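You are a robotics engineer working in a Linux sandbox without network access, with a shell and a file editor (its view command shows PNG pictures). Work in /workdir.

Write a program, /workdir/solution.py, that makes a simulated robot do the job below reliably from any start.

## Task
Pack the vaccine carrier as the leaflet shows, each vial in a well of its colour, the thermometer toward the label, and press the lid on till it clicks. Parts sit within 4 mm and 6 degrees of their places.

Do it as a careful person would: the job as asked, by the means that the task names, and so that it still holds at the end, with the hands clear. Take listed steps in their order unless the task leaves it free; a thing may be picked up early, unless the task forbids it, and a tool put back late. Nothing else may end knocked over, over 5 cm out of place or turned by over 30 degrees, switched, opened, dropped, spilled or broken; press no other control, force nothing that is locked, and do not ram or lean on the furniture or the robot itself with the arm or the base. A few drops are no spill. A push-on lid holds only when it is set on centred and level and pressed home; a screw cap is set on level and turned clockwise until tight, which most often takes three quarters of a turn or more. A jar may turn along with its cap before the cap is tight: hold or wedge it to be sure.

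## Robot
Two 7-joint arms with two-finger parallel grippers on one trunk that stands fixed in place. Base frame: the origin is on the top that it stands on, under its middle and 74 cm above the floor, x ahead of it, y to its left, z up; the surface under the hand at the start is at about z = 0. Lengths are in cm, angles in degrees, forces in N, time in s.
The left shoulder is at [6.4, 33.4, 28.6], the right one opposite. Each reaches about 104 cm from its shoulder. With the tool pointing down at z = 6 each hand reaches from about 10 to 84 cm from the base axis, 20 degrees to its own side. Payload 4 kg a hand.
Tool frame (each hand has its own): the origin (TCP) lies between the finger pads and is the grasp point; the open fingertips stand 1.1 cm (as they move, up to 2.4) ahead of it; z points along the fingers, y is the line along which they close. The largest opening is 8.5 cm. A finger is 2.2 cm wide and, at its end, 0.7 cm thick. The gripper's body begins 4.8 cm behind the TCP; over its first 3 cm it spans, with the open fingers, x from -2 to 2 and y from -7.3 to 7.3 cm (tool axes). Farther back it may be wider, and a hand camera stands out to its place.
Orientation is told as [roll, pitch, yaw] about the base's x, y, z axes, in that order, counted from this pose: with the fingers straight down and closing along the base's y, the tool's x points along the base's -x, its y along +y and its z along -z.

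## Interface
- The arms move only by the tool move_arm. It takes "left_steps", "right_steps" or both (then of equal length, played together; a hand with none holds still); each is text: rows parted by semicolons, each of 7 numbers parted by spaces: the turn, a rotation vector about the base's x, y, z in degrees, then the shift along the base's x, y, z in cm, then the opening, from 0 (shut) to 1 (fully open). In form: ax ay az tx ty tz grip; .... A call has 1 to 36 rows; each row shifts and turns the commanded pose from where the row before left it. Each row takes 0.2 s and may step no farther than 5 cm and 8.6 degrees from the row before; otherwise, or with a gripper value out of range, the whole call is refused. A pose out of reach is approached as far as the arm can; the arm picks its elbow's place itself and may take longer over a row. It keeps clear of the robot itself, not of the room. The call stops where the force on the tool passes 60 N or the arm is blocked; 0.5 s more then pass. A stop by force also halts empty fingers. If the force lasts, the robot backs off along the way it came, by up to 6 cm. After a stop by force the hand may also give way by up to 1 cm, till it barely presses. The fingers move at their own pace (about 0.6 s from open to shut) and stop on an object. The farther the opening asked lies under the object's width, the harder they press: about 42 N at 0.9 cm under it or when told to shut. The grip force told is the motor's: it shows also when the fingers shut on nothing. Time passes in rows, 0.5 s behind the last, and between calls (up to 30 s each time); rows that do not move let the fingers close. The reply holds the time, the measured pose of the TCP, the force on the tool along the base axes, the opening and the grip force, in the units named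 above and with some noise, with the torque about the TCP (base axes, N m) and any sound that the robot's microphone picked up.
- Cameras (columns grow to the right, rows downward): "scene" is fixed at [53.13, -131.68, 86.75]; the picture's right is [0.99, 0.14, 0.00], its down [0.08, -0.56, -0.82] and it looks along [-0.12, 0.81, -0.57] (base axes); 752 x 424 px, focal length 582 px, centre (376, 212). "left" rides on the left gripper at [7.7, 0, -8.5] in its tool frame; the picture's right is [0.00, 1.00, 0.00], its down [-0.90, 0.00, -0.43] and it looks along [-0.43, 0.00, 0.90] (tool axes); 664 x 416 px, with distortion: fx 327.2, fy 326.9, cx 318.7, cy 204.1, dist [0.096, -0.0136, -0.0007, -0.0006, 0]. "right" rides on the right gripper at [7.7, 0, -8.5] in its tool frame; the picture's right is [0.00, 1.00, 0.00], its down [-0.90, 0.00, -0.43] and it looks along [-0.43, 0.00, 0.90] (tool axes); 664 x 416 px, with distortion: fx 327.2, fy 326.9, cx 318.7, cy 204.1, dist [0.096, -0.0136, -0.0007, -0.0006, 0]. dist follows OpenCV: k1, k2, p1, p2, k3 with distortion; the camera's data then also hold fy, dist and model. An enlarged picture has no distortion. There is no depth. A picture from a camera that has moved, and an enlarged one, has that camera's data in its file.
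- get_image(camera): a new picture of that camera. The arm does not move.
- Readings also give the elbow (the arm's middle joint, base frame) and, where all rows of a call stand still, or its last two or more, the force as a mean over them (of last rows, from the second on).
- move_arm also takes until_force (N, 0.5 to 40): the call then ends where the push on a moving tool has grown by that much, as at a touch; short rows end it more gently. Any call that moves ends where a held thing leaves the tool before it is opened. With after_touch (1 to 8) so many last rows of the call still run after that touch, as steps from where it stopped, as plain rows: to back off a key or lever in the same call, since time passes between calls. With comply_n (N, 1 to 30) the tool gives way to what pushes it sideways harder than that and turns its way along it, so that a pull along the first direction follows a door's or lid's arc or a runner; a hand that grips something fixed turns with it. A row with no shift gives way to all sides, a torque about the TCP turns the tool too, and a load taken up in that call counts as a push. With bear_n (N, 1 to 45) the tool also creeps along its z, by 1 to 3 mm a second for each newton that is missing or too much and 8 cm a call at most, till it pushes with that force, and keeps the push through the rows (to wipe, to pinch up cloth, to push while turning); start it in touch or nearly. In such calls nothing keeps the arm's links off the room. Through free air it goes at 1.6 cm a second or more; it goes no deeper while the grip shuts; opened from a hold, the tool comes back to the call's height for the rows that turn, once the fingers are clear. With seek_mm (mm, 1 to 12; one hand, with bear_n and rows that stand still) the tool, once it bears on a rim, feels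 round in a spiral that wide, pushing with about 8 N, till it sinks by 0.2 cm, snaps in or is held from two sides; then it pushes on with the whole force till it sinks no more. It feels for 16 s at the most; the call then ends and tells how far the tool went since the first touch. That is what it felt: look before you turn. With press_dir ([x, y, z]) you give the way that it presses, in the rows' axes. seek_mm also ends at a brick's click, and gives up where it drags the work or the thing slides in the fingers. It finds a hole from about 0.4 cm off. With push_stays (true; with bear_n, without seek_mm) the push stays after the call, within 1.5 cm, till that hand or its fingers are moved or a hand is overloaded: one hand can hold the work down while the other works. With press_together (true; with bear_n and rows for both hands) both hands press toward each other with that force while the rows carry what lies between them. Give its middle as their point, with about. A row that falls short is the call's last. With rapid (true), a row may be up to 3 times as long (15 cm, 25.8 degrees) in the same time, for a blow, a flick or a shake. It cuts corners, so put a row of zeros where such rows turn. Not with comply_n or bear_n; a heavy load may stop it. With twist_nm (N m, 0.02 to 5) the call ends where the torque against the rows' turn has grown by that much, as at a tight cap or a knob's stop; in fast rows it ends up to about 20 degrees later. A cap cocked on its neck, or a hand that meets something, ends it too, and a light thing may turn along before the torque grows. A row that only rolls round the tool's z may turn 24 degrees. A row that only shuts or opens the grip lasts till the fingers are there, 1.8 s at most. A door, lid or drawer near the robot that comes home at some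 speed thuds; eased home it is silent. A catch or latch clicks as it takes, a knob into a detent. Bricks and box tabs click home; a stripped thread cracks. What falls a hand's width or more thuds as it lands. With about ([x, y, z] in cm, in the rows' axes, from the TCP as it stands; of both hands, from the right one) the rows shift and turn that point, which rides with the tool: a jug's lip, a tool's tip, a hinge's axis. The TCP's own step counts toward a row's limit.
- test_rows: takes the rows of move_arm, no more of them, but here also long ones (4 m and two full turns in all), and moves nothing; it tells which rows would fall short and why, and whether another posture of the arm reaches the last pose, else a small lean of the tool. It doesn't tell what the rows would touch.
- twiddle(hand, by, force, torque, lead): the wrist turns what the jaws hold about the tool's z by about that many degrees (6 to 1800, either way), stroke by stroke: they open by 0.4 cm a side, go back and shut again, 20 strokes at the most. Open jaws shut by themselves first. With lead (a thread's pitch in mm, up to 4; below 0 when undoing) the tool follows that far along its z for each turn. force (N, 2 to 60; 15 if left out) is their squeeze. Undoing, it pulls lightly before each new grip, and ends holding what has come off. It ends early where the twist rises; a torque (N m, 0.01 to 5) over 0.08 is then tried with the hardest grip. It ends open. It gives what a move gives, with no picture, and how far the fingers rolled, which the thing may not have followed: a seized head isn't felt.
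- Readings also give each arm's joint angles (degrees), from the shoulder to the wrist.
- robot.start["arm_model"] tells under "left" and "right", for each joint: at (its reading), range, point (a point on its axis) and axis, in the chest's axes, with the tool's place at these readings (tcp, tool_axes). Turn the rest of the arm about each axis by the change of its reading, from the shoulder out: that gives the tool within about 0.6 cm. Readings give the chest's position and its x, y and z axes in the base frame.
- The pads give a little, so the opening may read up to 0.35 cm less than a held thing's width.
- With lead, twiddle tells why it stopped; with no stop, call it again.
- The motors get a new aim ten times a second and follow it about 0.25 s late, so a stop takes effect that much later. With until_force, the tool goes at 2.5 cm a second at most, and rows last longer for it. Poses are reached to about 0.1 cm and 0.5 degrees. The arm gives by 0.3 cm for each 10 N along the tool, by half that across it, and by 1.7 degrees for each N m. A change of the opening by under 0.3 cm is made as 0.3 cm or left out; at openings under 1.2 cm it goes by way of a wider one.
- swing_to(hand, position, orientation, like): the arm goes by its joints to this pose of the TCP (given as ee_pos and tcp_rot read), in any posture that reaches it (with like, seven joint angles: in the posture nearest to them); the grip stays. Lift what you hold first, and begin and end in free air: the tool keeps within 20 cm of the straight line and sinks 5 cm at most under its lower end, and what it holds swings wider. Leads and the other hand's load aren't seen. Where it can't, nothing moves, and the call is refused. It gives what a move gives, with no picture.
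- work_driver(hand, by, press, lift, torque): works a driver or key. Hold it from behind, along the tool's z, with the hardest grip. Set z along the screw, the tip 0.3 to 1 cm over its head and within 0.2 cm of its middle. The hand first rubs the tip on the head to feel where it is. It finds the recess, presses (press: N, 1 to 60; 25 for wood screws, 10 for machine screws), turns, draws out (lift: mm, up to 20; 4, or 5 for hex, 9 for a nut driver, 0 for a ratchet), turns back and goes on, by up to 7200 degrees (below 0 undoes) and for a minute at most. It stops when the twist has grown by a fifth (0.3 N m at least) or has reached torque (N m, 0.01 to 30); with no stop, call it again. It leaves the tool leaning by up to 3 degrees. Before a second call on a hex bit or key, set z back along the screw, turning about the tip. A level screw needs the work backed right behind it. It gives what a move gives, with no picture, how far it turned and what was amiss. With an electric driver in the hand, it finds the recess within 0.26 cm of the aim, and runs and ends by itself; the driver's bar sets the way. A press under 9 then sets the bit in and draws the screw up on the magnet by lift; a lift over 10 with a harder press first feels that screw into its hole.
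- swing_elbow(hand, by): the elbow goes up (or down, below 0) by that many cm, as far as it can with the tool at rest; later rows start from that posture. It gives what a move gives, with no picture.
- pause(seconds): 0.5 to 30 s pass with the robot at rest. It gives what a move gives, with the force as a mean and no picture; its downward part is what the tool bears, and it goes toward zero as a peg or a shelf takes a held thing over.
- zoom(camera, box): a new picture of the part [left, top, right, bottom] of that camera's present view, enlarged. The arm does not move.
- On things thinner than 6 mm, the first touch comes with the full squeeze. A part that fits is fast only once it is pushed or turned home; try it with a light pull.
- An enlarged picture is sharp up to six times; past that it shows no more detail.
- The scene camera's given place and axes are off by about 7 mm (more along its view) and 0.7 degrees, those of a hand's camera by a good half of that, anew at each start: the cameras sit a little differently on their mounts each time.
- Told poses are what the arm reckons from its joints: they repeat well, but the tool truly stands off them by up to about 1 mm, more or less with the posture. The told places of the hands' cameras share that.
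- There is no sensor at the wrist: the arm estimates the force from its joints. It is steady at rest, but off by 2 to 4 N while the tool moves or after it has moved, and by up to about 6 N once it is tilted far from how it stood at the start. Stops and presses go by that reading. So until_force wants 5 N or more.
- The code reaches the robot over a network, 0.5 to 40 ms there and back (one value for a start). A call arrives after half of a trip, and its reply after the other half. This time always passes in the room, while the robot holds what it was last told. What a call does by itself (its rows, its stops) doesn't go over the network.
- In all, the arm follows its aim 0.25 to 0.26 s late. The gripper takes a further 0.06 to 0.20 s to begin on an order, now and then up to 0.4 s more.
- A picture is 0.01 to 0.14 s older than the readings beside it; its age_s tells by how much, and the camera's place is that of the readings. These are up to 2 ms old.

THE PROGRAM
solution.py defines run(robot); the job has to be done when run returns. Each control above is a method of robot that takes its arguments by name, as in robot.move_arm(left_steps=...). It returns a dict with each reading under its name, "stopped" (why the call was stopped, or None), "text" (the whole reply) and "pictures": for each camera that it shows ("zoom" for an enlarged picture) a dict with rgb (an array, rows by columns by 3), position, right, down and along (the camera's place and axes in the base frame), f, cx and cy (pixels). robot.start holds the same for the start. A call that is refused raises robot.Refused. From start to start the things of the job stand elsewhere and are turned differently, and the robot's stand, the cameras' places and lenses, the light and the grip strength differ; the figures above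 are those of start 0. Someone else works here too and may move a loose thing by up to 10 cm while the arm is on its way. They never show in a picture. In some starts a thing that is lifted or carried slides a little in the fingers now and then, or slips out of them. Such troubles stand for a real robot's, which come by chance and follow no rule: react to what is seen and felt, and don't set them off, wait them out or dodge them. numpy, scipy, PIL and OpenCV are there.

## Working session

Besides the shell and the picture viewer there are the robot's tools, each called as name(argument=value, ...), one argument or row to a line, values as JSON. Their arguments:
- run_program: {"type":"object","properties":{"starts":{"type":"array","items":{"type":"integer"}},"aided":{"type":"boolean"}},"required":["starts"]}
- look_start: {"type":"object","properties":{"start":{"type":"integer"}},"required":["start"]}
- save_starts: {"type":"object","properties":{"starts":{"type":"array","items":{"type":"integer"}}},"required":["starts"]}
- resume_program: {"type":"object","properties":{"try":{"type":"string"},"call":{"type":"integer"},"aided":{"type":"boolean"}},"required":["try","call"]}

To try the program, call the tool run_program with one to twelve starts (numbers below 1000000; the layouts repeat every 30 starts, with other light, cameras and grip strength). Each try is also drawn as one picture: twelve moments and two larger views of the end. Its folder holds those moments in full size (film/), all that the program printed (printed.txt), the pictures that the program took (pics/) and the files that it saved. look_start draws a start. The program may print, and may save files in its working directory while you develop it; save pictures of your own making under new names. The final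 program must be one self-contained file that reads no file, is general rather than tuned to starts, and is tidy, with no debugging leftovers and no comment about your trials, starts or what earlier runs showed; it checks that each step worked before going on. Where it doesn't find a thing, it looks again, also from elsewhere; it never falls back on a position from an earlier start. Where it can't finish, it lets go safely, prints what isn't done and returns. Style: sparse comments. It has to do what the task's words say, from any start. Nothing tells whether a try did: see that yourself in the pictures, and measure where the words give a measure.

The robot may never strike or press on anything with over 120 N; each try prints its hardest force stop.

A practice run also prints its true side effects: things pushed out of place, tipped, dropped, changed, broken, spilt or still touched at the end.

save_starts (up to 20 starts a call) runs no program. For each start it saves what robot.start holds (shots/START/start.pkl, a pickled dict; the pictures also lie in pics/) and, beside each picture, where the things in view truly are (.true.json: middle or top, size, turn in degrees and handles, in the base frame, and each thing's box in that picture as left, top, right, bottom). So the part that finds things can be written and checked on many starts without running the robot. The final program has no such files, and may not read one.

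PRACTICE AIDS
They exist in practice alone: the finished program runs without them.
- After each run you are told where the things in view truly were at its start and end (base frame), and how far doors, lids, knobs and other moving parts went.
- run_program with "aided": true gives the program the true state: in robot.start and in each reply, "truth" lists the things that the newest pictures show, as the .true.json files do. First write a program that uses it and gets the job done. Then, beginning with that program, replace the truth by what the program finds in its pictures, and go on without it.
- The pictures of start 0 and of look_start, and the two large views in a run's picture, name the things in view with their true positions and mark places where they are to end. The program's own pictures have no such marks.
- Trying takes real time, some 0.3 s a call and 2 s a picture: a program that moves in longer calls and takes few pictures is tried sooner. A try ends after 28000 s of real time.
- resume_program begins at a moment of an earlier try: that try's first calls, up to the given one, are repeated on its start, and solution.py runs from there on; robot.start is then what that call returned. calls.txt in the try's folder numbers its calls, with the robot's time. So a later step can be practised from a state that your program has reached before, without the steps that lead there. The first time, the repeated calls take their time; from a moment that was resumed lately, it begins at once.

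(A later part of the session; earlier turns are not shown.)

```bash
cd /workdir/dev; sed -n 1,330p f_job.py
```

```text
# ---------------------------------------------------------------- the job

REST_BEARING = {'left': -55, 'right': -10}
SWEEPS = {'right': ((25, 10), (-15, 12), (-15, 34), (10, 42), (35, 36), (65, 26), (65, 5)),
          'left': ((-55, 10), (-75, 25), (-45, 30), (-30, 5))}
NUDGES = ((0, 0), (0, 0), (0.12, 0), (-0.12, 0), (0, 0.12), (0, -0.12))
PATIENCE = 12


class Job:
    def __init__(self, robot):
        self.right, self.left = self.arms = Arm(robot, 'right'), Arm(robot, 'left')
        self.arm, self.table = self.right, Table(self.arms)
        self.open_seats = [list(step) for step in STEPS]
        self.held, self.in_hand, self.held_width = None, None, 0.0
        self.setbacks = self.puts = 0

    # ------------------------------------------------------------ getting about

    def must(self, stopped=None):
        """Raises a setback if the held thing is gone or the move was stopped."""
        arm, thing = self.arm, self.held
        if thing and (arm.dropped or arm.width < self.held_width - 0.5 or arm.squeeze < 1):
            log('   dropped at', arm.pose[:3, 3], arm.width, arm.squeeze)  #D
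            self.held, thing.pose = None, shift(*arm.pose[:2, 3])
            self.table.loose.append(thing)
            raise Setback(f'the {thing.kind.name} slipped out of the fingers')
        if stopped:
            raise Setback(f'the {arm.side} arm was stopped: {stopped}')

    def fly(self, T):
        arm = self.arm
        points = hand_points(arm.opening)
        if self.held:
            points = np.vstack([points, carry(self.in_hand, self.held.kind.skin)])
        path = way(self.table, arm, arm.pose, T, points)
        return arm.follow(path) if path else 'there is no free way'

    def travel(self, T):
        stopped = self.fly(T)
        if stopped == 'fell short':
            self.unwind()
            stopped = self.fly(T)
        self.must(stopped)

    def unwind(self):
        """Near the shoulder the elbow drifts aside, which costs reach; this brings it up again, out in the open."""
        home = self.arm.polar(REST_BEARING[self.arm.side], 38, 36)
        stopped = self.fly(home)
        self.must(None if stopped == 'fell short' else stopped)
        self.must(self.arm.swing(home))

    def withdraw(self):
        """Leaves for cruising height by the way that the hand came."""
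        pose = self.arm.pose
        if pose[2, 3] < CRUISE - 0.5:
            up = backed(pose, min(6, CRUISE - pose[2, 3]))
            stopped = self.arm.follow(straight(pose, up, 2.0) + straight(up, entry(pose), 3.0))
            self.must(stopped if self.arm.pose[2, 3] < CRUISE - 4 else None)

    def park(self):
        """Folds the working arm up out of the other one's way."""
        self.withdraw()
        self.unwind()
        self.must(self.arm.swing(self.arm.polar(REST_BEARING[self.arm.side], 18, 63, 180, 80)))

    def get_ready(self):
        for self.arm in self.arms:
            arm = self.arm
            home = arm.polar(REST_BEARING[arm.side], 34, 42, 100 if arm.sign * arm.joints[6] < 0 else 260)
            arm.line(at_height(arm.pose, 42))
            arm.line(shift(*(home[:3, 3] - arm.pose[:3, 3])) @ arm.pose)
            self.must(arm.swing(home))
        self.park()
        self.arm = self.right

    def use(self, arm):
        if arm is not self.arm:
            self.park()
            self.arm = arm
            self.must(arm.swing(arm.polar(REST_BEARING[arm.side], 38, 36)))
        if self.table.packed and not arm.calibrated:
            self.study_carrier([])
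        if arm.joints[1] < 0 or abs(arm.joints[2]) > 25:
            self.unwind()

    # ------------------------------------------------------------ looking

    def views_from(self, poses):
        self.arm.opening = FULL_OPENING
        views = []
        for T in poses:
            self.travel(T)
            views.append(self.arm.look())
        return views

    def views_of(self, point, distance, bearings, lean, leeway=45):
        poses = [vantage(self.table, self.arm, point, distance, bearing, lean, leeway) for bearing in bearings]
        return self.views_from(sorted((T for T in poses if T is not None), key=lambda T: self.arm.posture(T)[4]))

    def sweep(self, arm, turned=0):
        self.use(arm)
        return self.views_from([arm.polar(bearing + turned, 28, 40, 180, outward - abs(turned) / 2)
                                for bearing, outward in SWEEPS[arm.side]])

    def study_carrier(self, views):
        """Looks at the carrier from all sides, which also calibrates the hand's camera."""
        table, arm = self.table, self.arm
        pose = table.holder(carrier).pose
        top, away = carry(pose, [0, 0, 9]), heading(pose[:3, 3] - arm.shoulder)
        views = views + self.views_of(top, 44, heading(pose[:3, 0]) + np.arange(0, 360, 90), -10)
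        views += self.views_of(top, 27, (away + 90, away - 90), 10)
        shapes = [s.moved(inv(pose)) for thing in table.packed for s in thing.solids]
        best = calibrate(arm, shapes, pose, views, table.solids(*table.packed))
        log('calibrated', arm.side, best.pose[:3, 3], best.support, arm.mount[:3, 3], rotvec(arm.mount))  #D
        if best.support < 0.4:
            raise Setback('the carrier is not where it seemed to be')
        arm.calibrated = True
        table.move_carrier(best.pose)
        return views

    def find_carrier(self, views):
        table = self.table
        places = likely_places(CARRIER, views, *WORKSPACE, range(0, 90, 6), 3)
        if not places:
            raise Setback('the carrier is not to be seen')
        fits = [fit(CARRIER, T, views, STANDING, reaches=(2.0, *REACHES)) for T in places]
        table.packed = [Thing(carrier, max(fits, key=lambda best: best.agreed.sum()).pose)]
        try:
            views = self.study_carrier(views)
            sides = quarter_turns(table.holder(carrier).pose)
            reds = [max(painted('red', side @ LABEL, (6, 2), views, table.solids(), facing=0.12), default=0)
                    for side in sides]
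            log('label', np.array(reds))  #D
            if max(reds) < 0.06:
                raise Setback("the carrier's label is not to be seen")
        except Setback:
            table.packed = []
            raise
        table.move_carrier(sides[np.argmax(reds)])
        return views

    def look_inside(self, seats, unbooked=()):
        """Books the seats that are well filled; returns the view from above and the things that sit askew."""
        table, pose = self.table, self.table.holder(carrier).pose
        views = self.views_of(carry(pose, [0, 0, 9]), 27, [yaw_of(self.arm.pose) + 180], 25, 180)
        if not views:
            raise Setback('the carrier cannot be looked into')
        if seats[0].kind is foam:
            # A pad that has tipped off its ribs shows only from the side.
            views += self.views_of(carry(pose, [0, 0, 11]), 32, heading(pose[:3, 0]) + np.arange(45, 360, 90), -8)
        table.track_carrier(views, unbooked)
        return views, table.audit(seats, views, 1 + 0.1 * max(0, self.puts - 1))

    def survey(self, seats):
        """Finds the carrier and everything that is still to be packed, with more and closer looks where needed."""
        table, askew = self.table, []
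        views = self.sweep(self.right, (0, 0, 10, -10)[self.setbacks % 4])
        if not table.packed:
            views = self.find_carrier(views)
        else:
            if table.track_carrier(views) < 0.35:
                table.refind_carrier(views)
            inside, askew = self.look_inside(seats)
            views += inside
        before, visited, sweeps = table.loose, [], [(self.right, -15), (self.left, 0)]
        while True:
            missing = table.take_stock(views, askew)
            gone = [t for t in before if t.kind in missing and all(spread(t.pose, u.pose) > 1.5 for u in table.loose)]
            spots = [t.middle for t in table.loose if not t.upright] + [t.middle for t in gone]
            spots = [spot for spot in spots if all(spread(spot, seen) > 6 for seen in visited)]
            for spot in spots:
                if all(spread(spot, seen) > 6 for seen in visited):
                    visited.append(spot)
                    views += self.views_of(spot[:3, 3], 34, np.arange(0, 360, 90) + 30 * self.setbacks, -5)
            if not spots and missing and sweeps:
                views += self.sweep(*sweeps.pop(0))
            elif not spots:
                break
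        log('stock', [(t.kind.name[:4], *t.middle[:3, 3].round(1).tolist(), int(tilt_of(t.pose))) for t in table.loose], len(table.leaflet), len(table.racks))  #D

    def sight(self, thing):
        """Checks that the thing and its neighbours still stand where they stood, and refines its pose."""
        table, view = self.table, self.arm.look()
        best = thing.fit([view], table.solids(thing), reaches=REACHES[1:])
        gap, angle = apart(best.pose, thing.pose)
        log('   sight', gap, angle, best.support, best.seen, err(thing.kind, best.pose))  #D
        if best.support < 0.4 or gap > 1.2 or angle > 10:
            raise Setback(f'the {thing.kind.name} is not where it was')
        thing.pose = best.pose
        for other in table.loose:
            if other is not thing and spread(other.pose, thing.pose) < 25 and not self.setbacks:
                best = other.fit([view], table.solids(other), reaches=REACHES[1:])
                log('   neighbour', other.kind.name, best.support, best.seen) if best.support < .3 and best.seen[0] > 12 else 0  #D
                if best.seen[0] > 20 and best.support < 0.1:
                    raise Setback(f'the {other.kind.name} is not where it was')

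    # ------------------------------------------------------------ taking

    def feasible(self, plan):
        arm, table, thing = self.arm, self.table, plan.thing
        arm.opening = plan.opening
        points, pick = hand_points(arm.opening), thing.pose @ plan.grasp
        legs = [way(table, arm, arm.pose, entry(pick), points), [pick]]
        if plan.seat:
            put = shift(z=plan.grip.short) @ table.place_of(plan.seat) @ plan.in_seat @ plan.grasp
            points = np.vstack([points, carry(inv(plan.grasp), thing.kind.skin)])
            legs += [[entry(pick)], way(table, arm, entry(pick), entry(put), points), [put]]
        return all(legs) and arm.reaches([T for leg in legs for T in leg[::-4][::-1]])

    def choose(self, things, seats):
        """The best plan that an arm can carry out, or None. What lies in the carrier goes first."""
        table = self.table
        inside = [t for t in things if spread(t.middle, table.holder(carrier).pose) < 11]
        ways = inside and plans(table, self.arms, inside, seats) or plans(table, self.arms, things, seats)
        for arm in dict.fromkeys(plan.arm for plan in ways):
            self.use(arm)
            for plan in [plan for plan in ways if plan.arm is arm][:40]:
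                if self.feasible(plan):
                    log('== plan', plan.thing.kind.name, plan.thing.pose[:3, 3], arm.side, plan.merit, ways.index(plan), 'lean', plan.grip.lean, plan.grip.aside, 'tilt', tilt_of(plan.thing.pose), '' if plan.seat else 'STAGE')  #D
                    return plan
        return None

    def pick(self, plan):
        arm, table, thing, kind = self.arm, self.table, plan.thing, plan.thing.kind
        arm.opening = plan.opening
        self.travel(entry(thing.pose @ plan.grasp))
        self.sight(thing)
        arm.failed_grasps.append(thing.pose @ plan.grasp)
        rise = carry(thing.pose, kind.skin)[:, 2].max() - (thing.pose @ plan.grasp)[2, 3] + 4.5
        self.must(arm.line(backed(thing.pose @ plan.grasp, rise), until_force=10))
        self.sight(thing)
        grasp = thing.pose @ plan.grasp
        self.must(arm.settle(backed(grasp, rise)))
        self.must(arm.line(grasp, step=0.5, until_force=8) or arm.settle(grasp, gap=0.08))
        self.must(arm.set_fingers(kind.shut_to))
        log('   grip', arm.width, arm.squeeze)  #D
        if not -0.65 < arm.width - kind.span(plan.grip) < 0.45 or arm.squeeze < 2:
            raise Setback(f'the fingers did not close on the {kind.name}')
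        if thing.upright:
            thing.pose = self.gripped_pose(thing, plan)
        arm.failed_grasps.pop()
        table.loose.remove(thing)
        self.held, self.in_hand, self.held_width = thing, inv(arm.pose) @ thing.pose, arm.width
        self.withdraw()

    def gripped_shapes(self, kind, in_hand):
        """Foam narrows along the line on which the fingers close."""
        if kind is not foam:
            return kind.shapes
        loss = np.abs(in_hand[1, :3]) * max(0, 1 - (self.arm.width + 0.02) / kind.width)
        return [replace(s, pose=shift(*-loss * s.pose[:3, 3]) @ s.pose,
                        half=s.half * (1 - loss @ np.abs(s.pose[:3, :3]))) for s in kind.shapes]

    def gripped_pose(self, thing, plan):
        arm, kind = self.arm, thing.kind
        # Held by its handle, the lid shows no edge that tells its place along the handle.
        doubts = {lid: (0, 0.5, 0, 0, 0, 5), foam: (0.2, 0.03, 0, 0, 0, 1)}
        doubt = doubts.get(kind, (0.5, 0.5, 0, 0, 0, 5 * (kind.period > 15)))
        shapes = self.gripped_shapes(kind, inv(plan.grasp))
        frame = shift(*thing.pose[:3, 3]) @ turn(z=yaw_of(arm.pose))
        best = fit(shapes, thing.pose, [arm.look()], doubt, self.table.solids(thing), frame, REACHES[1:])
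        log('   gripped', (inv(thing.pose @ plan.grasp) @ best.pose @ plan.grasp)[:3, 3], best.support, best.seen, err(kind, best.pose))  #D
        return best.pose if best.support > 0.3 else thing.pose

    # ------------------------------------------------------------ putting

    def align(self, plan, loosely):
        """Measures the held thing and its seat in one picture, and returns the tool's pose that unites them."""
        arm, table, kind = self.arm, self.table, self.held.kind
        view, shapes = arm.look(), self.gripped_shapes(kind, self.in_hand)
        pads = arm.pose @ shift(z=tip_depth(arm.width) - 0.8)
        frame = shift(*pads[:3, 3]) @ turn(z=yaw_of(pads))
        spin = 10 if kind is insert else 0.3 * (kind.period > 15)
        doubt = (0.4, 0.2, 1.0, 0.5, 4, spin) if loosely else (0.08, 0.08, 1.0, 0.2, 0.7, spin)
        free = {lid: (0, 1, 1, 1, 1, 1), foam: (0.6, 0.3, 1, 0.2, 0.6, 1)}.get(kind, np.ones(6))
        measure = partial(fit, shapes, arm.pose @ self.in_hand, [view], solids=table.solids(), frame=frame)
        best = measure(np.multiply(free, doubt), reaches=REACHES[1:])
        if best.support < 0.55:
            wider = measure(np.multiply(free, (0.6, 0.3, 1.5, 2, 10, 2 * spin)))
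            best = wider if wider.support > best.support + 0.1 else best
        d = inv(frame) @ best.pose @ inv(arm.pose @ self.in_hand) @ frame; log('   in hand', d[:3, 3], rotvec(d), best.support, best.seen, 'w', arm.width, err(kind, best.pose))  #D
        if best.support > 0.3:
            self.in_hand = inv(arm.pose) @ best.pose
        elif kind is not foam:
            raise Setback(f'the {kind.name} has shifted in the fingers')
        in_hand = placed(shapes, arm.pose @ self.in_hand)
        if kind is not lid and table.track_carrier([view], in_hand) < 0.2:
            raise Setback('the carrier is not where it was')
        if plan.seat.holder is insert:
            holder = table.holder(insert)
            wells = holder.fit([view], table.solids(holder) + in_hand, (0.1, 0.1, 0, 0, 0, 1), reaches=REACHES[3:])
            log('   wells', (inv(holder.pose) @ wells.pose)[:2, 3], rotvec(inv(holder.pose) @ wells.pose)[2], wells.support, wells.seen)  #D
            holder.pose = wells.pose
        return table.place_of(plan.seat) @ plan.in_seat @ inv(self.in_hand)

    def lower(self, goal, beyond, enough):
        """Feels its way down to `beyond` below the goal and tells whether it came within `enough` of it."""
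        arm = self.arm
        for force in (6, 9):
            start = at_height(goal, arm.pose[2, 3])
            near = at_height(goal, min(start[2, 3], goal[2, 3] + 2.6))
            arm.follow(straight(start, near, 0.4) + straight(near, shift(z=-beyond) @ goal, 0.18), until_force=force)
            log('   lower', force, arm.pose[2, 3] - goal[2, 3], (arm.pose[:2, 3] - goal[:2, 3]), arm.force, 'w', arm.width)  #D
            self.must()
            if arm.pose[2, 3] - goal[2, 3] < enough:
                return True
        return False

    def put(self, plan):
        arm, table, thing, seat = self.arm, self.table, self.held, plan.seat
        goal = table.place_of(seat) @ plan.in_seat @ inv(self.in_hand)
        self.travel(entry(goal))
        lift = shift(z=(14.2 if thing.kind is lid else 12.8) - table.place_of(seat)[2, 3])
        arm.heard = ''
        for attempt, nudge in enumerate(NUDGES):
            self.must(arm.line(lift @ goal, step=2.0) or arm.settle(lift @ goal, gap=0.1))
            goal = shift(*(table.place_of(seat)[:3, :2] @ nudge)) @ self.align(plan, attempt > 0 or not thing.upright)
            self.must(arm.settle(lift @ goal, gap=0.025, angle=0.15))
            beyond = -0.2 if thing.kind is foam else 0.8
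            if plan.grip.short:
                beyond = min(beyond, goal[2, 3] - (table.place_of(seat) @ plan.grasp)[2, 3] - plan.grip.short)
            if self.lower(goal, max(beyond, -1.15), 1.35 if plan.grip.short else 0.7):
                return
        raise Setback(f'the {thing.kind.name} does not go into its place')

    def press_lid(self):
        arm = self.arm
```

```bash
cd /workdir/dev; sed -n 329,500p f_job.py
```

```text
    def press_lid(self):
        arm = self.arm
        for force in (32, 40):
            arm.line(shift(z=-2.2) @ arm.pose, step=0.1, until_force=force)
            log('   press', force, arm.pose[:3, 3], arm.force, 'snap' in arm.heard)  #D
            if 'heard: snap' in arm.heard:
                return
        raise Setback('the lid did not click')

    def let_go(self):
        kind, self.held = self.held.kind, None
        self.arm.set_fingers(max(self.arm.width + 0.2, kind.width) + (1.4 if kind in (foam, lid) else 0.6))
        self.must(self.arm.line(self.arm.pose @ shift(z=-3), step=1.0))
        self.withdraw()

    def set_aside(self, shunned=()):
        thing = self.held
        self.withdraw()
        pose = resting_place(self.table, self.arm, thing, self.in_hand, shunned)
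        goal = pose @ inv(self.in_hand)
        log('   aside', pose[:3, 3], tilt_of(pose))  #D
        self.travel(entry(goal))
        self.must(self.arm.line(shift(z=6) @ goal, step=2.0))
        self.lower(goal, 1.5, 1.5)
        thing.pose, thing.telling = pose, None
        self.table.loose.append(thing)
        self.let_go()

    def pack(self, plan, seats):
        self.pick(plan)
        self.put(plan)
        if plan.thing.kind is lid:
            self.press_lid()
            seats.clear()
            self.let_go()
            return
        self.let_go()
        self.puts += 1
        self.look_inside(seats, placed(plan.thing.kind.shapes, self.table.place_of(plan.seat)))
        if plan.seat in seats:
            raise Setback(f'the {plan.thing.kind.name} does not sit in its place')

    # ------------------------------------------------------------ a toppled ice pack

    def tip_up(self, thing, arm, facing):
        coming, tipping, leaving = raising(facing)
        self.use(arm)
        arm.opening = FULL_OPENING
        self.travel(entry(lying(thing) @ coming[0]))
        self.sight(thing)
        coming, tipping, leaving = ([lying(thing) @ T for T in poses] for poses in (coming, tipping, leaving))
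        self.must(arm.line(shift(z=4) @ coming[0], step=2.0) or arm.line(coming[0], step=0.5, until_force=8))
        self.must(arm.follow(coming) or arm.settle(coming[-1]))
        self.must(arm.play(tipping, arm.pose) or arm.play(leaving, tipping[-1]) or arm.line(entry(coming[0])))

    def drag(self, thing, arm, hold, places):
        self.use(arm)
        arm.opening = FULL_OPENING
        self.travel(entry(places[0] @ hold))
        self.sight(thing)
        self.must(arm.line(shift(z=3) @ places[0] @ hold, step=2.0))
        if not arm.line(shift(z=-1.5) @ places[0] @ hold, step=0.25, until_force=7):
            raise Setback('the fingers did not meet the toppled ice pack')
        stops = [at_height(place @ hold, arm.pose[2, 3]) for place in (*places[:-1:2], places[-1])]
        path = [T for A, B in zip(stops, stops[1:]) for T in straight(A, B, 0.7, 4)]
        for first in range(0, len(path), 30):
            self.must(arm.play(path[first:first + 30], ([stops[0]] + path)[first], bear_n=14, press_dir=[0, 0, -1]))
        log('   dragged', arm.pose[:3, 3], stops[-1][:3, 3], arm.force)  #D
        arm.line(shift(z=4) @ arm.pose, step=1.0)

    def stroke_for(self, thing, *without):
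        """The next stroke toward standing the pack up if these other things were gone, or None."""
        table = self.table
        obstacles, flat = table.solids(thing, *without) + table.racks + table.wall, thing.middle[2, 3] < 1.9
        hold = flat and raiser(self.arms, lying(thing), obstacles, 0)
        if hold:
            return partial(self.tip_up, thing, *hold)
        hold = drag_for(table, self.arms, thing, obstacles, flat)
        return hold and partial(self.drag, thing, *hold)

    def make_room(self, thing):
        """Moves a neighbour of a pack that is boxed in, best one that frees it."""
        skin = carry(thing.pose, thing.kind.skin)
        others = sorted((t for t in self.table.loose if t.on_table), key=lambda t: clearance(skin, t.solids, 30))
        for other in sorted(others[:3], key=lambda other: not self.stroke_for(thing, other)):
            plan = self.choose([other], [])
            if plan:
                self.pick(plan)
                return self.set_aside([thing])
        raise Setback('the toppled ice pack is boxed in')

    def right_pack(self, thing):
        self.table.fence_in([thing])
        stroke = self.stroke_for(thing)
        log('== right pack', thing.middle[:3, 3], tilt_of(thing.pose), stroke and stroke.func.__name__)  #D
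        if stroke:
            stroke()
            thing.pose = shift(*self.arm.pose[:2, 3])
        else:
            self.make_room(thing)

    # ------------------------------------------------------------ the whole

    def free_the_hand(self):
        if self.held:
            self.set_aside()
        elif self.arm.opening < self.arm.width - 0.05 or self.arm.opening < 1.6:
            self.arm.set_fingers(self.arm.width + FINGER_ROOM)
        self.withdraw()

    def advance(self, seats):
        things = [t for t in self.table.loose if t.kind in {seat.kind for seat in seats}]
        plan = self.choose(things, seats)
        toppled = [t for t in things if t.kind is ice_pack and abs(t.pose[2, 1]) > 0.6]
        if plan and plan.seat:
            self.pack(plan, seats)
        elif plan:
            plan.thing.regripped = True
            self.pick(plan)
            self.set_aside()
        elif toppled:
            # Without a setback, the last survey dates from when the rack was still hidden by packs.
            if self.setbacks:
                self.right_pack(toppled[self.setbacks % len(toppled)])
            raise Setback('an ice pack lay on its side')
        elif things:
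            raise Setback(f'the {things[0].kind.name} cannot be reached')
        else:
            raise Setback(f'no {seats[0].kind.name} is to be seen')

    def work(self):
        self.get_ready()
        informed = False
        informed = bool(self.table.loose)  #D
        for seats in self.open_seats:
            informed &= all(t.upright for t in self.table.loose if t.kind in {seat.kind for seat in seats})
            while seats:
                wanting = len(seats)
                try:
                    if informed:
                        self.advance(seats)
                    else:
                        self.free_the_hand()
                        self.survey(seats)
                        informed = True
                except (Setback, self.arm.robot.Refused) as setback:
                    print(f'Setback: {setback}.')
                    log('SETBACK', setback); self.arm.look()  #D
                    self.setbacks, informed = self.setbacks + 1, False
                    if self.setbacks > PATIENCE:
                        raise
                if len(seats) < wanting:
                    self.setbacks = self.puts = 0
        self.arm.line(shift(z=8) @ self.arm.pose)


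def run(robot):
    job = Job(robot)
    try:
        job.work()
        print('The carrier is packed and its lid has clicked shut.')
    except (Setback, robot.Refused):
        print('Giving up. Not packed:', ', '.join(seat.kind.name for seats in job.open_seats for seat in seats))
        with suppress(Setback, robot.Refused):
            job.free_the_hand()
```

```bash
cd /workdir/dev; cat c_things.py; cat d_table.py
```

```text
# ---------------------------------------------------------------- the things

def four(*blocks):
    return [b.moved(turn(z=90 * k)) for k in range(4) for b in blocks]


def vial(colour):
    return [cylinder(1.07, 4.6, 5.0, colour=colour), cylinder(1.22, 2.22, 3.1, colour=colour),
            cylinder(1.18, 0, 3.6), cylinder(1.0, 3.6, 4.6)]


CARRIER = [block(18.6, 18.6, 8.7, 9.7, colour='blue', hole=True), block(17, 17, 0, 2.0),
           *four(block(20.4, 2.1, 0, 8.7, y=9.4), block(18.6, 1.0, 8.7, 9.7, y=8.8), block(3, 3, 2, 9.7, 6.85, 6.85))]
LABEL = shift(0, -10.6, 4.5) @ turn(x=90)
PACK = [block(10.5, 2.82, 0, 9.53, corner=0.53, edge=0.53, colour='ice'),
        cylinder(0.84, 9.58, 9.6, colour='ice', hole=True)]
WELLS = [(x, y, colour) for x, colour in ((-2.7, 'red'), (2.7, 'green')) for y in (-2.7, 2.7)]
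INSERT = [*(cylinder(1.52, 0.35, 2.15, x, y, colour=colour) for x, y, colour in WELLS),
          block(1.85, 3.35, 2.1, 2.2, y=-3.1, colour='light'), block(1.8, 3.3, 0.4, 2.1, y=-3.1),
          block(10, 10, 0, 0.35, corner=2.2), cylinder(0.45, 0.4, 5.8), cylinder(0.7, 5.8, 7.2)]
THERMOMETER = [block(2.72, 1.21, 0, 6.8, corner=0.18, edge=0.18, colour='yellow'),
               *(block(2.3, 0.01, 0.72, 6.6, y=y, colour='light') for y in (-0.61, 0.61))]
TAB = [block(1.8, 1.8, 3.38, 3.4, colour='raised')]
FOAM = [block(10.2, 10.2, 1.58, 1.6, corner=0.1, colour='dark'), block(10.0, 10.0, 0, 1.5), block(1.7, 1.7, 1.6, 3.3),
        *four(Block(shift(0, -5.09, 0.78) @ turn(x=90), (5.0, 0.76, 0.01), colour='dark'))]
LID = [block(10.93, 1.58, 7.8, 9.2, corner=0.4, edge=0.4, colour='blue'),
       *(block(1.4, 1.6, 6.2, 8.2, x, corner=0.3, colour='blue') for x in (-4.72, 4.72)),
       block(21.08, 21.08, 5.4, 6.2, corner=1.55, edge=0.4, colour='light'), block(20.8, 20.8, 0, 5.4, corner=1.5)]
RACK = [block(24.6, 9.2, 0, 2.4),
        *(block(0.3, 8.2, 2.5, 2.6, slot + side, colour='light') for slot in (-9, -3, 3, 9) for side in (-1.75, 1.75))]


@dataclass
class Grip:
    height: float
    lean: float = 0.0
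    aside: float = 0.0      # from the thing's middle, along its length
    short: float = 0.0      # how far above the seat the ice packs stop a hand with this grip
    width: float = None     # given for a grip across the thing's length, not its thickness
    makeshift: bool = False # can move a lying thing, but not stand it up


@dataclass(eq=False)
class Kind:
    name: str
    shapes: list
    count: int = 1
    period: int = 180       # the turn after which it looks the same
    width: float = 0.0      # across the part that is gripped
    facing: int = 180       # the step between the ways that the hand can face it
    grips: list = ()        # best first
    mishaps: list = ()      # how it may have landed: turn about its x and height of its middle
    marks: list = ()        # patches that have (1) or lack (-1) a paint when it is the right way up
    shut_to: float = 0.0
    choosy: float = 0.2     # the merit lost with each grip further down the list

    def __post_init__(self):
        self.skin = np.vstack([[s.pose[:3, 3], *s.skin()] for s in self.shapes if not s.hole])
        self.height = self.skin[:, 2].max()
        self.middle = shift(z=self.height / 2)

    def span(self, grip):
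        return grip.width or self.width

    def grasp(self, grip, facing):
        return (turn(z=facing + 90 * bool(grip.width)) @ shift(grip.aside, 0, grip.height)
                @ tool(0, grip.lean) @ shift(z=0.8 - tip_depth(self.span(grip))))


def leaning(height, leans=(0, 12, -12, 22, -22, 33, -33), aside=0.0):
    """Grips whose lowest fingertip corner stays at one height."""
    return [Grip(height + 1.1 * np.sin(a) + 0.8 * np.cos(a) - 0.8, lean, aside)
            for lean, a in zip(leans, np.radians(np.abs(leans)))]


def from_above(height, aside, width=None):
    """Grips on a lying thing, with the camera toward its head or its foot."""
    return [Grip(height, side * lean, side * (aside + 0.015 * abs(lean - 90)), width=width, makeshift=True)
            for lean in (90, 70, 110) for side in (1, -1)]


PACK_GRIPS = leaning(8.75) + leaning(8.75, (0, 12, 22, 33, 45), 3.0) + leaning(8.75, (0, -12, -22, -33, -45), -3.0)
VIAL_GRIPS = [Grip(3.7, 27), Grip(4.2, 19, short=0.85), Grip(4.2, -19, short=0.85), Grip(4.4, 10, short=1.0),
              Grip(4.4, -10, short=1.0), Grip(4.6, short=1.15), Grip(4.4, -30), Grip(4.4, -38), Grip(4.4, -45),
              Grip(2.6, 60, 0.35), Grip(2.6, 48, 0.35), *from_above(2.2, 0.0)]
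THERMOMETER_GRIPS = leaning(6.1) + [Grip(4.2, lean, 0.86, width=2.7) for lean in (60, 48)] + from_above(3.4, 0.5, 2.7)
FOAM_GRIPS = leaning(2.6, (15, 24, 33, 0, -12, -22, -33))
PACK_MARKS = [('ice', shift(z=4.77) @ turn(y=a) @ shift(z=5.25 if a % 180 else 4.8), (0.4, 0.4), 1 if a else -1)
              for a in (0, 90, 180, 270)]
SCALE_MARKS = [('yellow', shift(z=z) @ turn(x=a) @ shift(z=0.62), (0.8, 0.05), sign)
               for z, sign in ((0.45, 1), (6.35, -1)) for a in (90, -90)]

carrier = Kind('carrier', CARRIER, period=90)
ice_pack = Kind('ice pack', PACK, 4, 180, 2.8, 180, PACK_GRIPS, [(90, 1.4), (90, 4.2), (0, 7.5)], PACK_MARKS)
insert = Kind('vial insert', INSERT, 1, 360, 1.4, 15, leaning(6.4), [(0, 6.2), (0, 14.0)])
vaccine = Kind('vaccine vial', vial('red'), 2, 15, 2.3, 15, VIAL_GRIPS, [(90, 1.2)])
diluent = Kind('diluent vial', vial('green'), 2, 15, 2.3, 15, VIAL_GRIPS, [(90, 1.2)])
thermometer = Kind('thermometer', THERMOMETER, 1, 180, 1.2, 180, THERMOMETER_GRIPS, [(90, 0.6)], SCALE_MARKS)
foam = Kind('foam pad', FOAM, 1, 90, 1.8, 90, FOAM_GRIPS, [(0, 12.5), (0, 3.2)], shut_to=1.2, choosy=0.6)
lid = Kind('lid', LID, 1, 180, 1.6, 180, [Grip(7.3)], [(0, 15.0), (0, 6.5)])


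@dataclass(eq=False)
class Seat:
    kind: Kind
    holder: Kind
    pose: np.ndarray


# The leaflet's steps. The carrier's label and the insert's pocket both face their own -y.
STEPS = [[Seat(ice_pack, carrier, turn(z=90 * k) @ shift(0, 6.85, 2.0)) for k in range(4)],
         [Seat(insert, carrier, shift(z=2.0))],
         [Seat(vaccine if colour == 'red' else diluent, insert, shift(x, y, 0.4)) for x, y, colour in WELLS],
         [Seat(thermometer, insert, shift(0, -3.1, 0.4) @ turn(z=90))],
         [Seat(foam, carrier, shift(z=9.7))],
         [Seat(lid, carrier, shift(z=8.7))]]


@dataclass(eq=False)
class Thing:
    kind: Kind
    pose: np.ndarray
    telling: list = None    # the shapes to go by, if not all of them
    regripped: bool = False

    @property
    def solids(self):
        return placed(self.kind.shapes, self.pose)

    @property
    def middle(self):
        return self.pose @ self.kind.middle

    @property
    def upright(self):
        return tilt_of(self.pose) < 4

    @property
    def on_table(self):
        return self.upright and abs(self.pose[2, 3]) < 1

    def fit(self, views, solids, doubt=STANDING, **options):
        if self.kind.period <= 15 and self.upright:
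            doubt = (*doubt[:5], 0)
        return fit(self.telling or self.kind.shapes, self.pose, views, doubt, solids, level(self.middle), **options)


# ---------------------------------------------------------------- the table

WORKSPACE = (35.0, -12.0, 0.0), 50.0
SURROUNDINGS = 60.0
LEAFLET_DOUBT = (0, 3.5, 0)


def guesses(kind, rest, period, views, solids, around, count):
    shapes = placed([s for s in kind.shapes if s.colour != 'light' or tilt_of(rest) > 0], rest)
    yaws = range(0, period, 15 if period <= 15 else 10)
    places = likely_places(shapes, views, at_height(around, 0)[:3, 3], SURROUNDINGS, yaws, 40, solids)
    poses = [T @ rest for T in places if spread(T, around) < SURROUNDINGS]
    return [T for T in poses if clearance(carry(T, kind.skin), solids, 0) > -1.5][:count]


def amiss(kind, fits):
    return [best for best in fits if not Thing(kind, best.pose).on_table]


def standing(kind, views, solids, wanted, around):
    """Fits of things of this kind that stand on the table."""
    fits = [Thing(kind, T).fit(views, solids, (3, 3, 0.4, 0, 0, 20), reaches=(2.0, 1.5, *REACHES))
            for T in guesses(kind, np.eye(4), kind.period, views, solids, around, wanted + 4)]
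    fits = [best for best in fits if abs(best.pose[2, 3]) < 1]
    doubtful = [best.pose for best in fits if kind is ice_pack and 0.4 < best.support < 0.8]
    return fits + amiss(kind, [Thing(kind, T).fit(views, solids, TUMBLED) for T in doubtful])


def nearest(views, pose, count=5):
    point = pose[None, :3, 3]
    return sorted(views, key=lambda view: (not view.shows(point)[0], np.linalg.norm(view.eye - point)))[:count]


def fallen(kind, views, solids, around):
    """Fits of a thing of this kind that has toppled or landed on something."""
    starts = []
    for tip, height in kind.mishaps:
        rest = shift(z=height) @ turn(x=tip) @ inv(kind.middle)
        for T in guesses(kind, rest, 360 if tip else kind.period, views, solids, around, 2 if kind is ice_pack else 4):
            middle = level(T @ kind.middle)
            leans = itertools.product((0, 90, 180, 270), (25, 55)) if kind is ice_pack else ()
            tilts = [shift(z=lean / 25) @ turn(z=toward) @ turn(x=lean) for toward, lean in leans]
            starts += [T, *(middle @ tilt @ inv(middle) @ T for tilt in tilts)]
    rough = [Thing(kind, T).fit(nearest(views, T), solids, TUMBLED, reaches=(2.5, 2.0, 1.5, 1.0, 0.5)) for T in starts]
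    rough = sorted(amiss(kind, rough), key=lambda f: -f.weight)[:3]
    return amiss(kind, [right_way_up(kind, best.pose, nearest(views, best.pose, 9), solids) for best in rough])


def right_way_up(kind, pose, views, solids):
    """The best fit among the poses that share this one's outline."""
    def merit(best):
        others = [*solids, *placed(kind.shapes, best.pose)]
        shares = [(painted(colour, best.pose @ patch, half, views, others), sign)
                  for colour, patch, half, sign in kind.marks]
        return best.weight + 0.4 * sum(sign * (np.median(seen) - 0.5) for seen, sign in shares if seen)

    turns = {ice_pack: (0, 90, 180, 270), thermometer: (0, 180), vaccine: (0, 180), diluent: (0, 180)}.get(kind, (0,))
    pivot = shift(z=3.7) if kind.period <= 15 else kind.middle
    poses = [pose @ pivot @ turn(y=a) @ inv(pivot) for a in turns]
    return max((Thing(kind, T).fit(views, solids, TUMBLED) for T in poses), key=merit)


def accepted(kind, fits, solids, wanted):
    """The best of these fits that several views bear out and that stand free of the solids and of each other."""
    found = []
    for best in sorted(fits, key=lambda f: -f.weight * (1 if tilt_of(f.pose) < 0.01 else 0.8)):
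        witnesses = ((best.agreed >= 8) & (best.agreed >= best.seen / 2)).sum()
        taken, skin = [*solids, *(s for thing in found for s in thing.solids)], carry(best.pose, kind.skin)
        free = clearance(skin, taken, 0) > -0.6 and skin[:, 2].min() > -1
        if len(found) < wanted and witnesses >= 2 and best.support > 0.42 and free:
            found.append(Thing(kind, best.pose))
            log('   found', kind.name, found[-1].middle[:3, 3], tilt_of(best.pose), best.support, witnesses)  #D
        elif best.support > 0.35 and free and len(found) < wanted: log('   passed over', kind.name, (best.pose @ kind.middle)[:3, 3], tilt_of(best.pose), best.support, witnesses)  #D
    return found


def find(kind, views, solids, wanted, around):
    """Where things of this kind stand or lie."""
    fits = standing(kind, views, solids, wanted, around)
    found = accepted(kind, [best for best in fits if best.support > 0.65], solids, wanted)
    while len(found) < wanted:
        taken = [*solids, *(s for thing in found for s in thing.solids)]
        more = accepted(kind, fits + fallen(kind, views, taken, around), taken, 1)
        if not more:
            break
        found += more
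    return found


def leaflet_in(points):
    """The landmarks on the one steep plane that rises above the things, a block behind them, and one
    for the wall that it may hide."""
    high = points[(points[:, 2] > 12) & (points[:, 2] < 40)]
    if len(high) < 12:
        return np.zeros((0, 3)), []
    a, b, c = high[np.random.default_rng(0).integers(len(high), size=(3, 400))]
    normals = unit(np.cross(b - a, c - a))
    near = np.abs(high @ normals.T - (a * normals).sum(1)) < 0.4
    steep = (np.abs(normals[:, 2]) > 0.15) & (np.abs(normals[:, 2]) < 0.8)
    face = high[near[:, (near.sum(0) * steep).argmax()]]
    face = face[(np.linalg.norm(face[:, None] - face, axis=2) < 6).sum(1) > 3]
    if len(face) < 10:
        return np.zeros((0, 3)), []
    normal = np.linalg.svd(face - face.mean(0), full_matrices=False)[2][2]
    normal *= np.sign(normal[2])
    frame = shift(*face.mean(0)) @ turn(z=heading(normal)) @ turn(y=np.degrees(np.arccos(normal[2])))
    up, along, _ = carry(inv(frame), face).T
    head, foot = up.min() - 2.5, frame[2, 3] / -frame[2, 0]
    # The end nearer to the robot is the one that is seen well.
    middle = along.min() + 21.2 if frame[:2, 1] @ frame[:2, 3] > 0 else along.max() - 21.2
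    leaflet = block(foot - head, 46, -3, 0, (foot + head) / 2, middle).moved(frame)
    return face, [leaflet, block(40, 240, -40, 60, -22).moved(level(frame @ shift(head)))]


class Table:
    """What is known of the things and of what stands around them."""

    def __init__(self, arms):
        self.fixtures = MAST + [b for arm in arms for b in arm.base]
        self.landmarks = np.array([arm.shoulder for arm in arms])
        self.packed, self.loose = [], []
        self.leaflet, self.wall, self.racks, self.fence = [], [], [], None

    def solids(self, *without):
        things = [t for t in self.packed + self.loose if t not in without]
        return self.fixtures + self.leaflet + [s for t in things for s in t.solids]

    def holder(self, kind):
        return next(t for t in self.packed if t.kind is kind)

    def place_of(self, seat):
        return self.holder(seat.holder).pose @ seat.pose

    def move_carrier(self, pose):
        change = pose @ inv(self.holder(carrier).pose)
        for thing in self.packed:
            thing.pose = change @ thing.pose

    def track_carrier(self, views, in_hand=()):
        """Follows small shifts of the carrier and returns how well the views bear its pose out."""
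        pose = self.holder(carrier).pose
        shapes = [s.moved(inv(pose)) for thing in self.packed for s in thing.solids]
        others = self.solids(*self.packed) + list(in_hand)
        best = fit(shapes, pose, views, (1, 1, 0, 0, 0, 5), others, reaches=REACHES[1:])
        log('   carrier', (inv(pose) @ best.pose)[:2, 3], rotvec(inv(pose) @ best.pose)[2], best.support, best.agreed)  #D
        if best.support > 0.35:
            self.move_carrier(best.pose)
        return best.support

    def refind_carrier(self, views):
        """Follows a carrier that has been moved; one that cannot be seen is taken to be covered."""
        old = self.holder(carrier).pose
        for T in likely_places(CARRIER, views, *WORKSPACE, range(0, 90, 6), 3):
            best = fit(CARRIER, T, views, STANDING, reaches=(2.0, *REACHES))
            if best.support > 0.4:
                self.move_carrier(min(quarter_turns(best.pose), key=lambda P: apart(P, old)[1]))
                return

    def audit(self, seats, views, leniency):
        """Books the seats that are well filled, and returns the things that sit askew in theirs."""
        askew = []
        for seat in [seat for seat in seats if seat.kind is not lid]:
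            kind, place = seat.kind, self.place_of(seat)
            # Between the packs the foam's edges are lost in shade, but its tab is not.
            thing = Thing(kind, place, TAB if kind is foam else None)
            if seat.holder is insert:
                top = painted(kind.shapes[0].colour, place @ shift(z=kind.height), (0.4, 0.3), views, self.solids())
                present = min(top, default=0) > 0.7
                log('   audit', kind.name, top and np.array(top), 'TRUE', err(kind, place)) if max(top, default=1) > .1 else 0  #D
            else:
                best = thing.fit(views, self.solids(), (1, 1, 1, 0, 0, 0) if kind is foam else (1, 1, 0, 0, 0, 10))
                present, thing.pose = best.support > 0.42, best.pose
                log('   audit', kind.name, (inv(place) @ best.pose)[:3, 3], rotvec(inv(place) @ best.pose), best.support, best.agreed, 'TRUE', err(kind, place)) if best.support > .2 else 0  #D
            gap, angle = apart(thing.pose, place)
            if present and gap < leniency * (0.32 if kind in (insert, foam) else 0.6) and angle < leniency * 4.0:
                self.packed.append(thing)
                seats.remove(seat)
            elif present:
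                askew.append(thing)
        return askew

    def take_stock(self, views, known):
        """Finds the loose things anew and returns the kinds of which some were not found."""
        around = self.holder(carrier).pose
        if not self.leaflet:
            face, blocks = leaflet_in(landmarks(views))
            self.leaflet, self.wall, self.landmarks = blocks[:1], blocks[1:], np.vstack([self.landmarks, face])
        self.loose, missing = list(known), []
        for kind in (lid, ice_pack, insert, foam, thermometer, vaccine, diluent):
            wanted = kind.count - sum(t.kind is kind for t in self.packed + known)
            solids = [replace(s, half=np.subtract(s.half, LEAFLET_DOUBT)) if s in self.leaflet else s
                      for s in self.solids()]
            found = find(kind, views, solids, wanted, around) if wanted else []
            self.loose += found
            if len(found) < wanted:
                missing.append(kind)
        self.fence_in(t for t in self.loose + self.packed if t.upright)
        self.find_rack(views)
        return missing

    def fence_in(self, things):
        self.landmarks = np.vstack([self.landmarks, *(t.middle[:3, 3] for t in things)])
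        self.fence = ConvexHull(self.landmarks[:, :2]).equations

    def find_rack(self, views):
        """Where things hide a part of the rack, its place is in doubt by whole slots."""
        raised = [t for t in self.loose if t.kind is ice_pack and t.middle[2, 3] > 2]
        others = self.solids(*raised)
        places = likely_places(RACK, views, self.holder(carrier).pose[:3, 3], SURROUNDINGS, range(0, 180, 4), 12)
        racks = [rack for rack in map(RACK[0].moved, places) if clearance(rack.skin(), others, 0) > -1][:3]
        hidden = any(clearance(t.middle[None, :3, 3], racks) < 4 for t in raised)
        self.racks = racks if hidden else racks[:1]

    def overreach(self, points, margin=7.0):
        """How far these points stand out of the area that is known to be table, free of walls."""
        if self.fence is None:
            return 0.0
        return max(0.0, (points[:, :2] @ self.fence[:, :2].T + self.fence[:, 2]).max() - margin)
```

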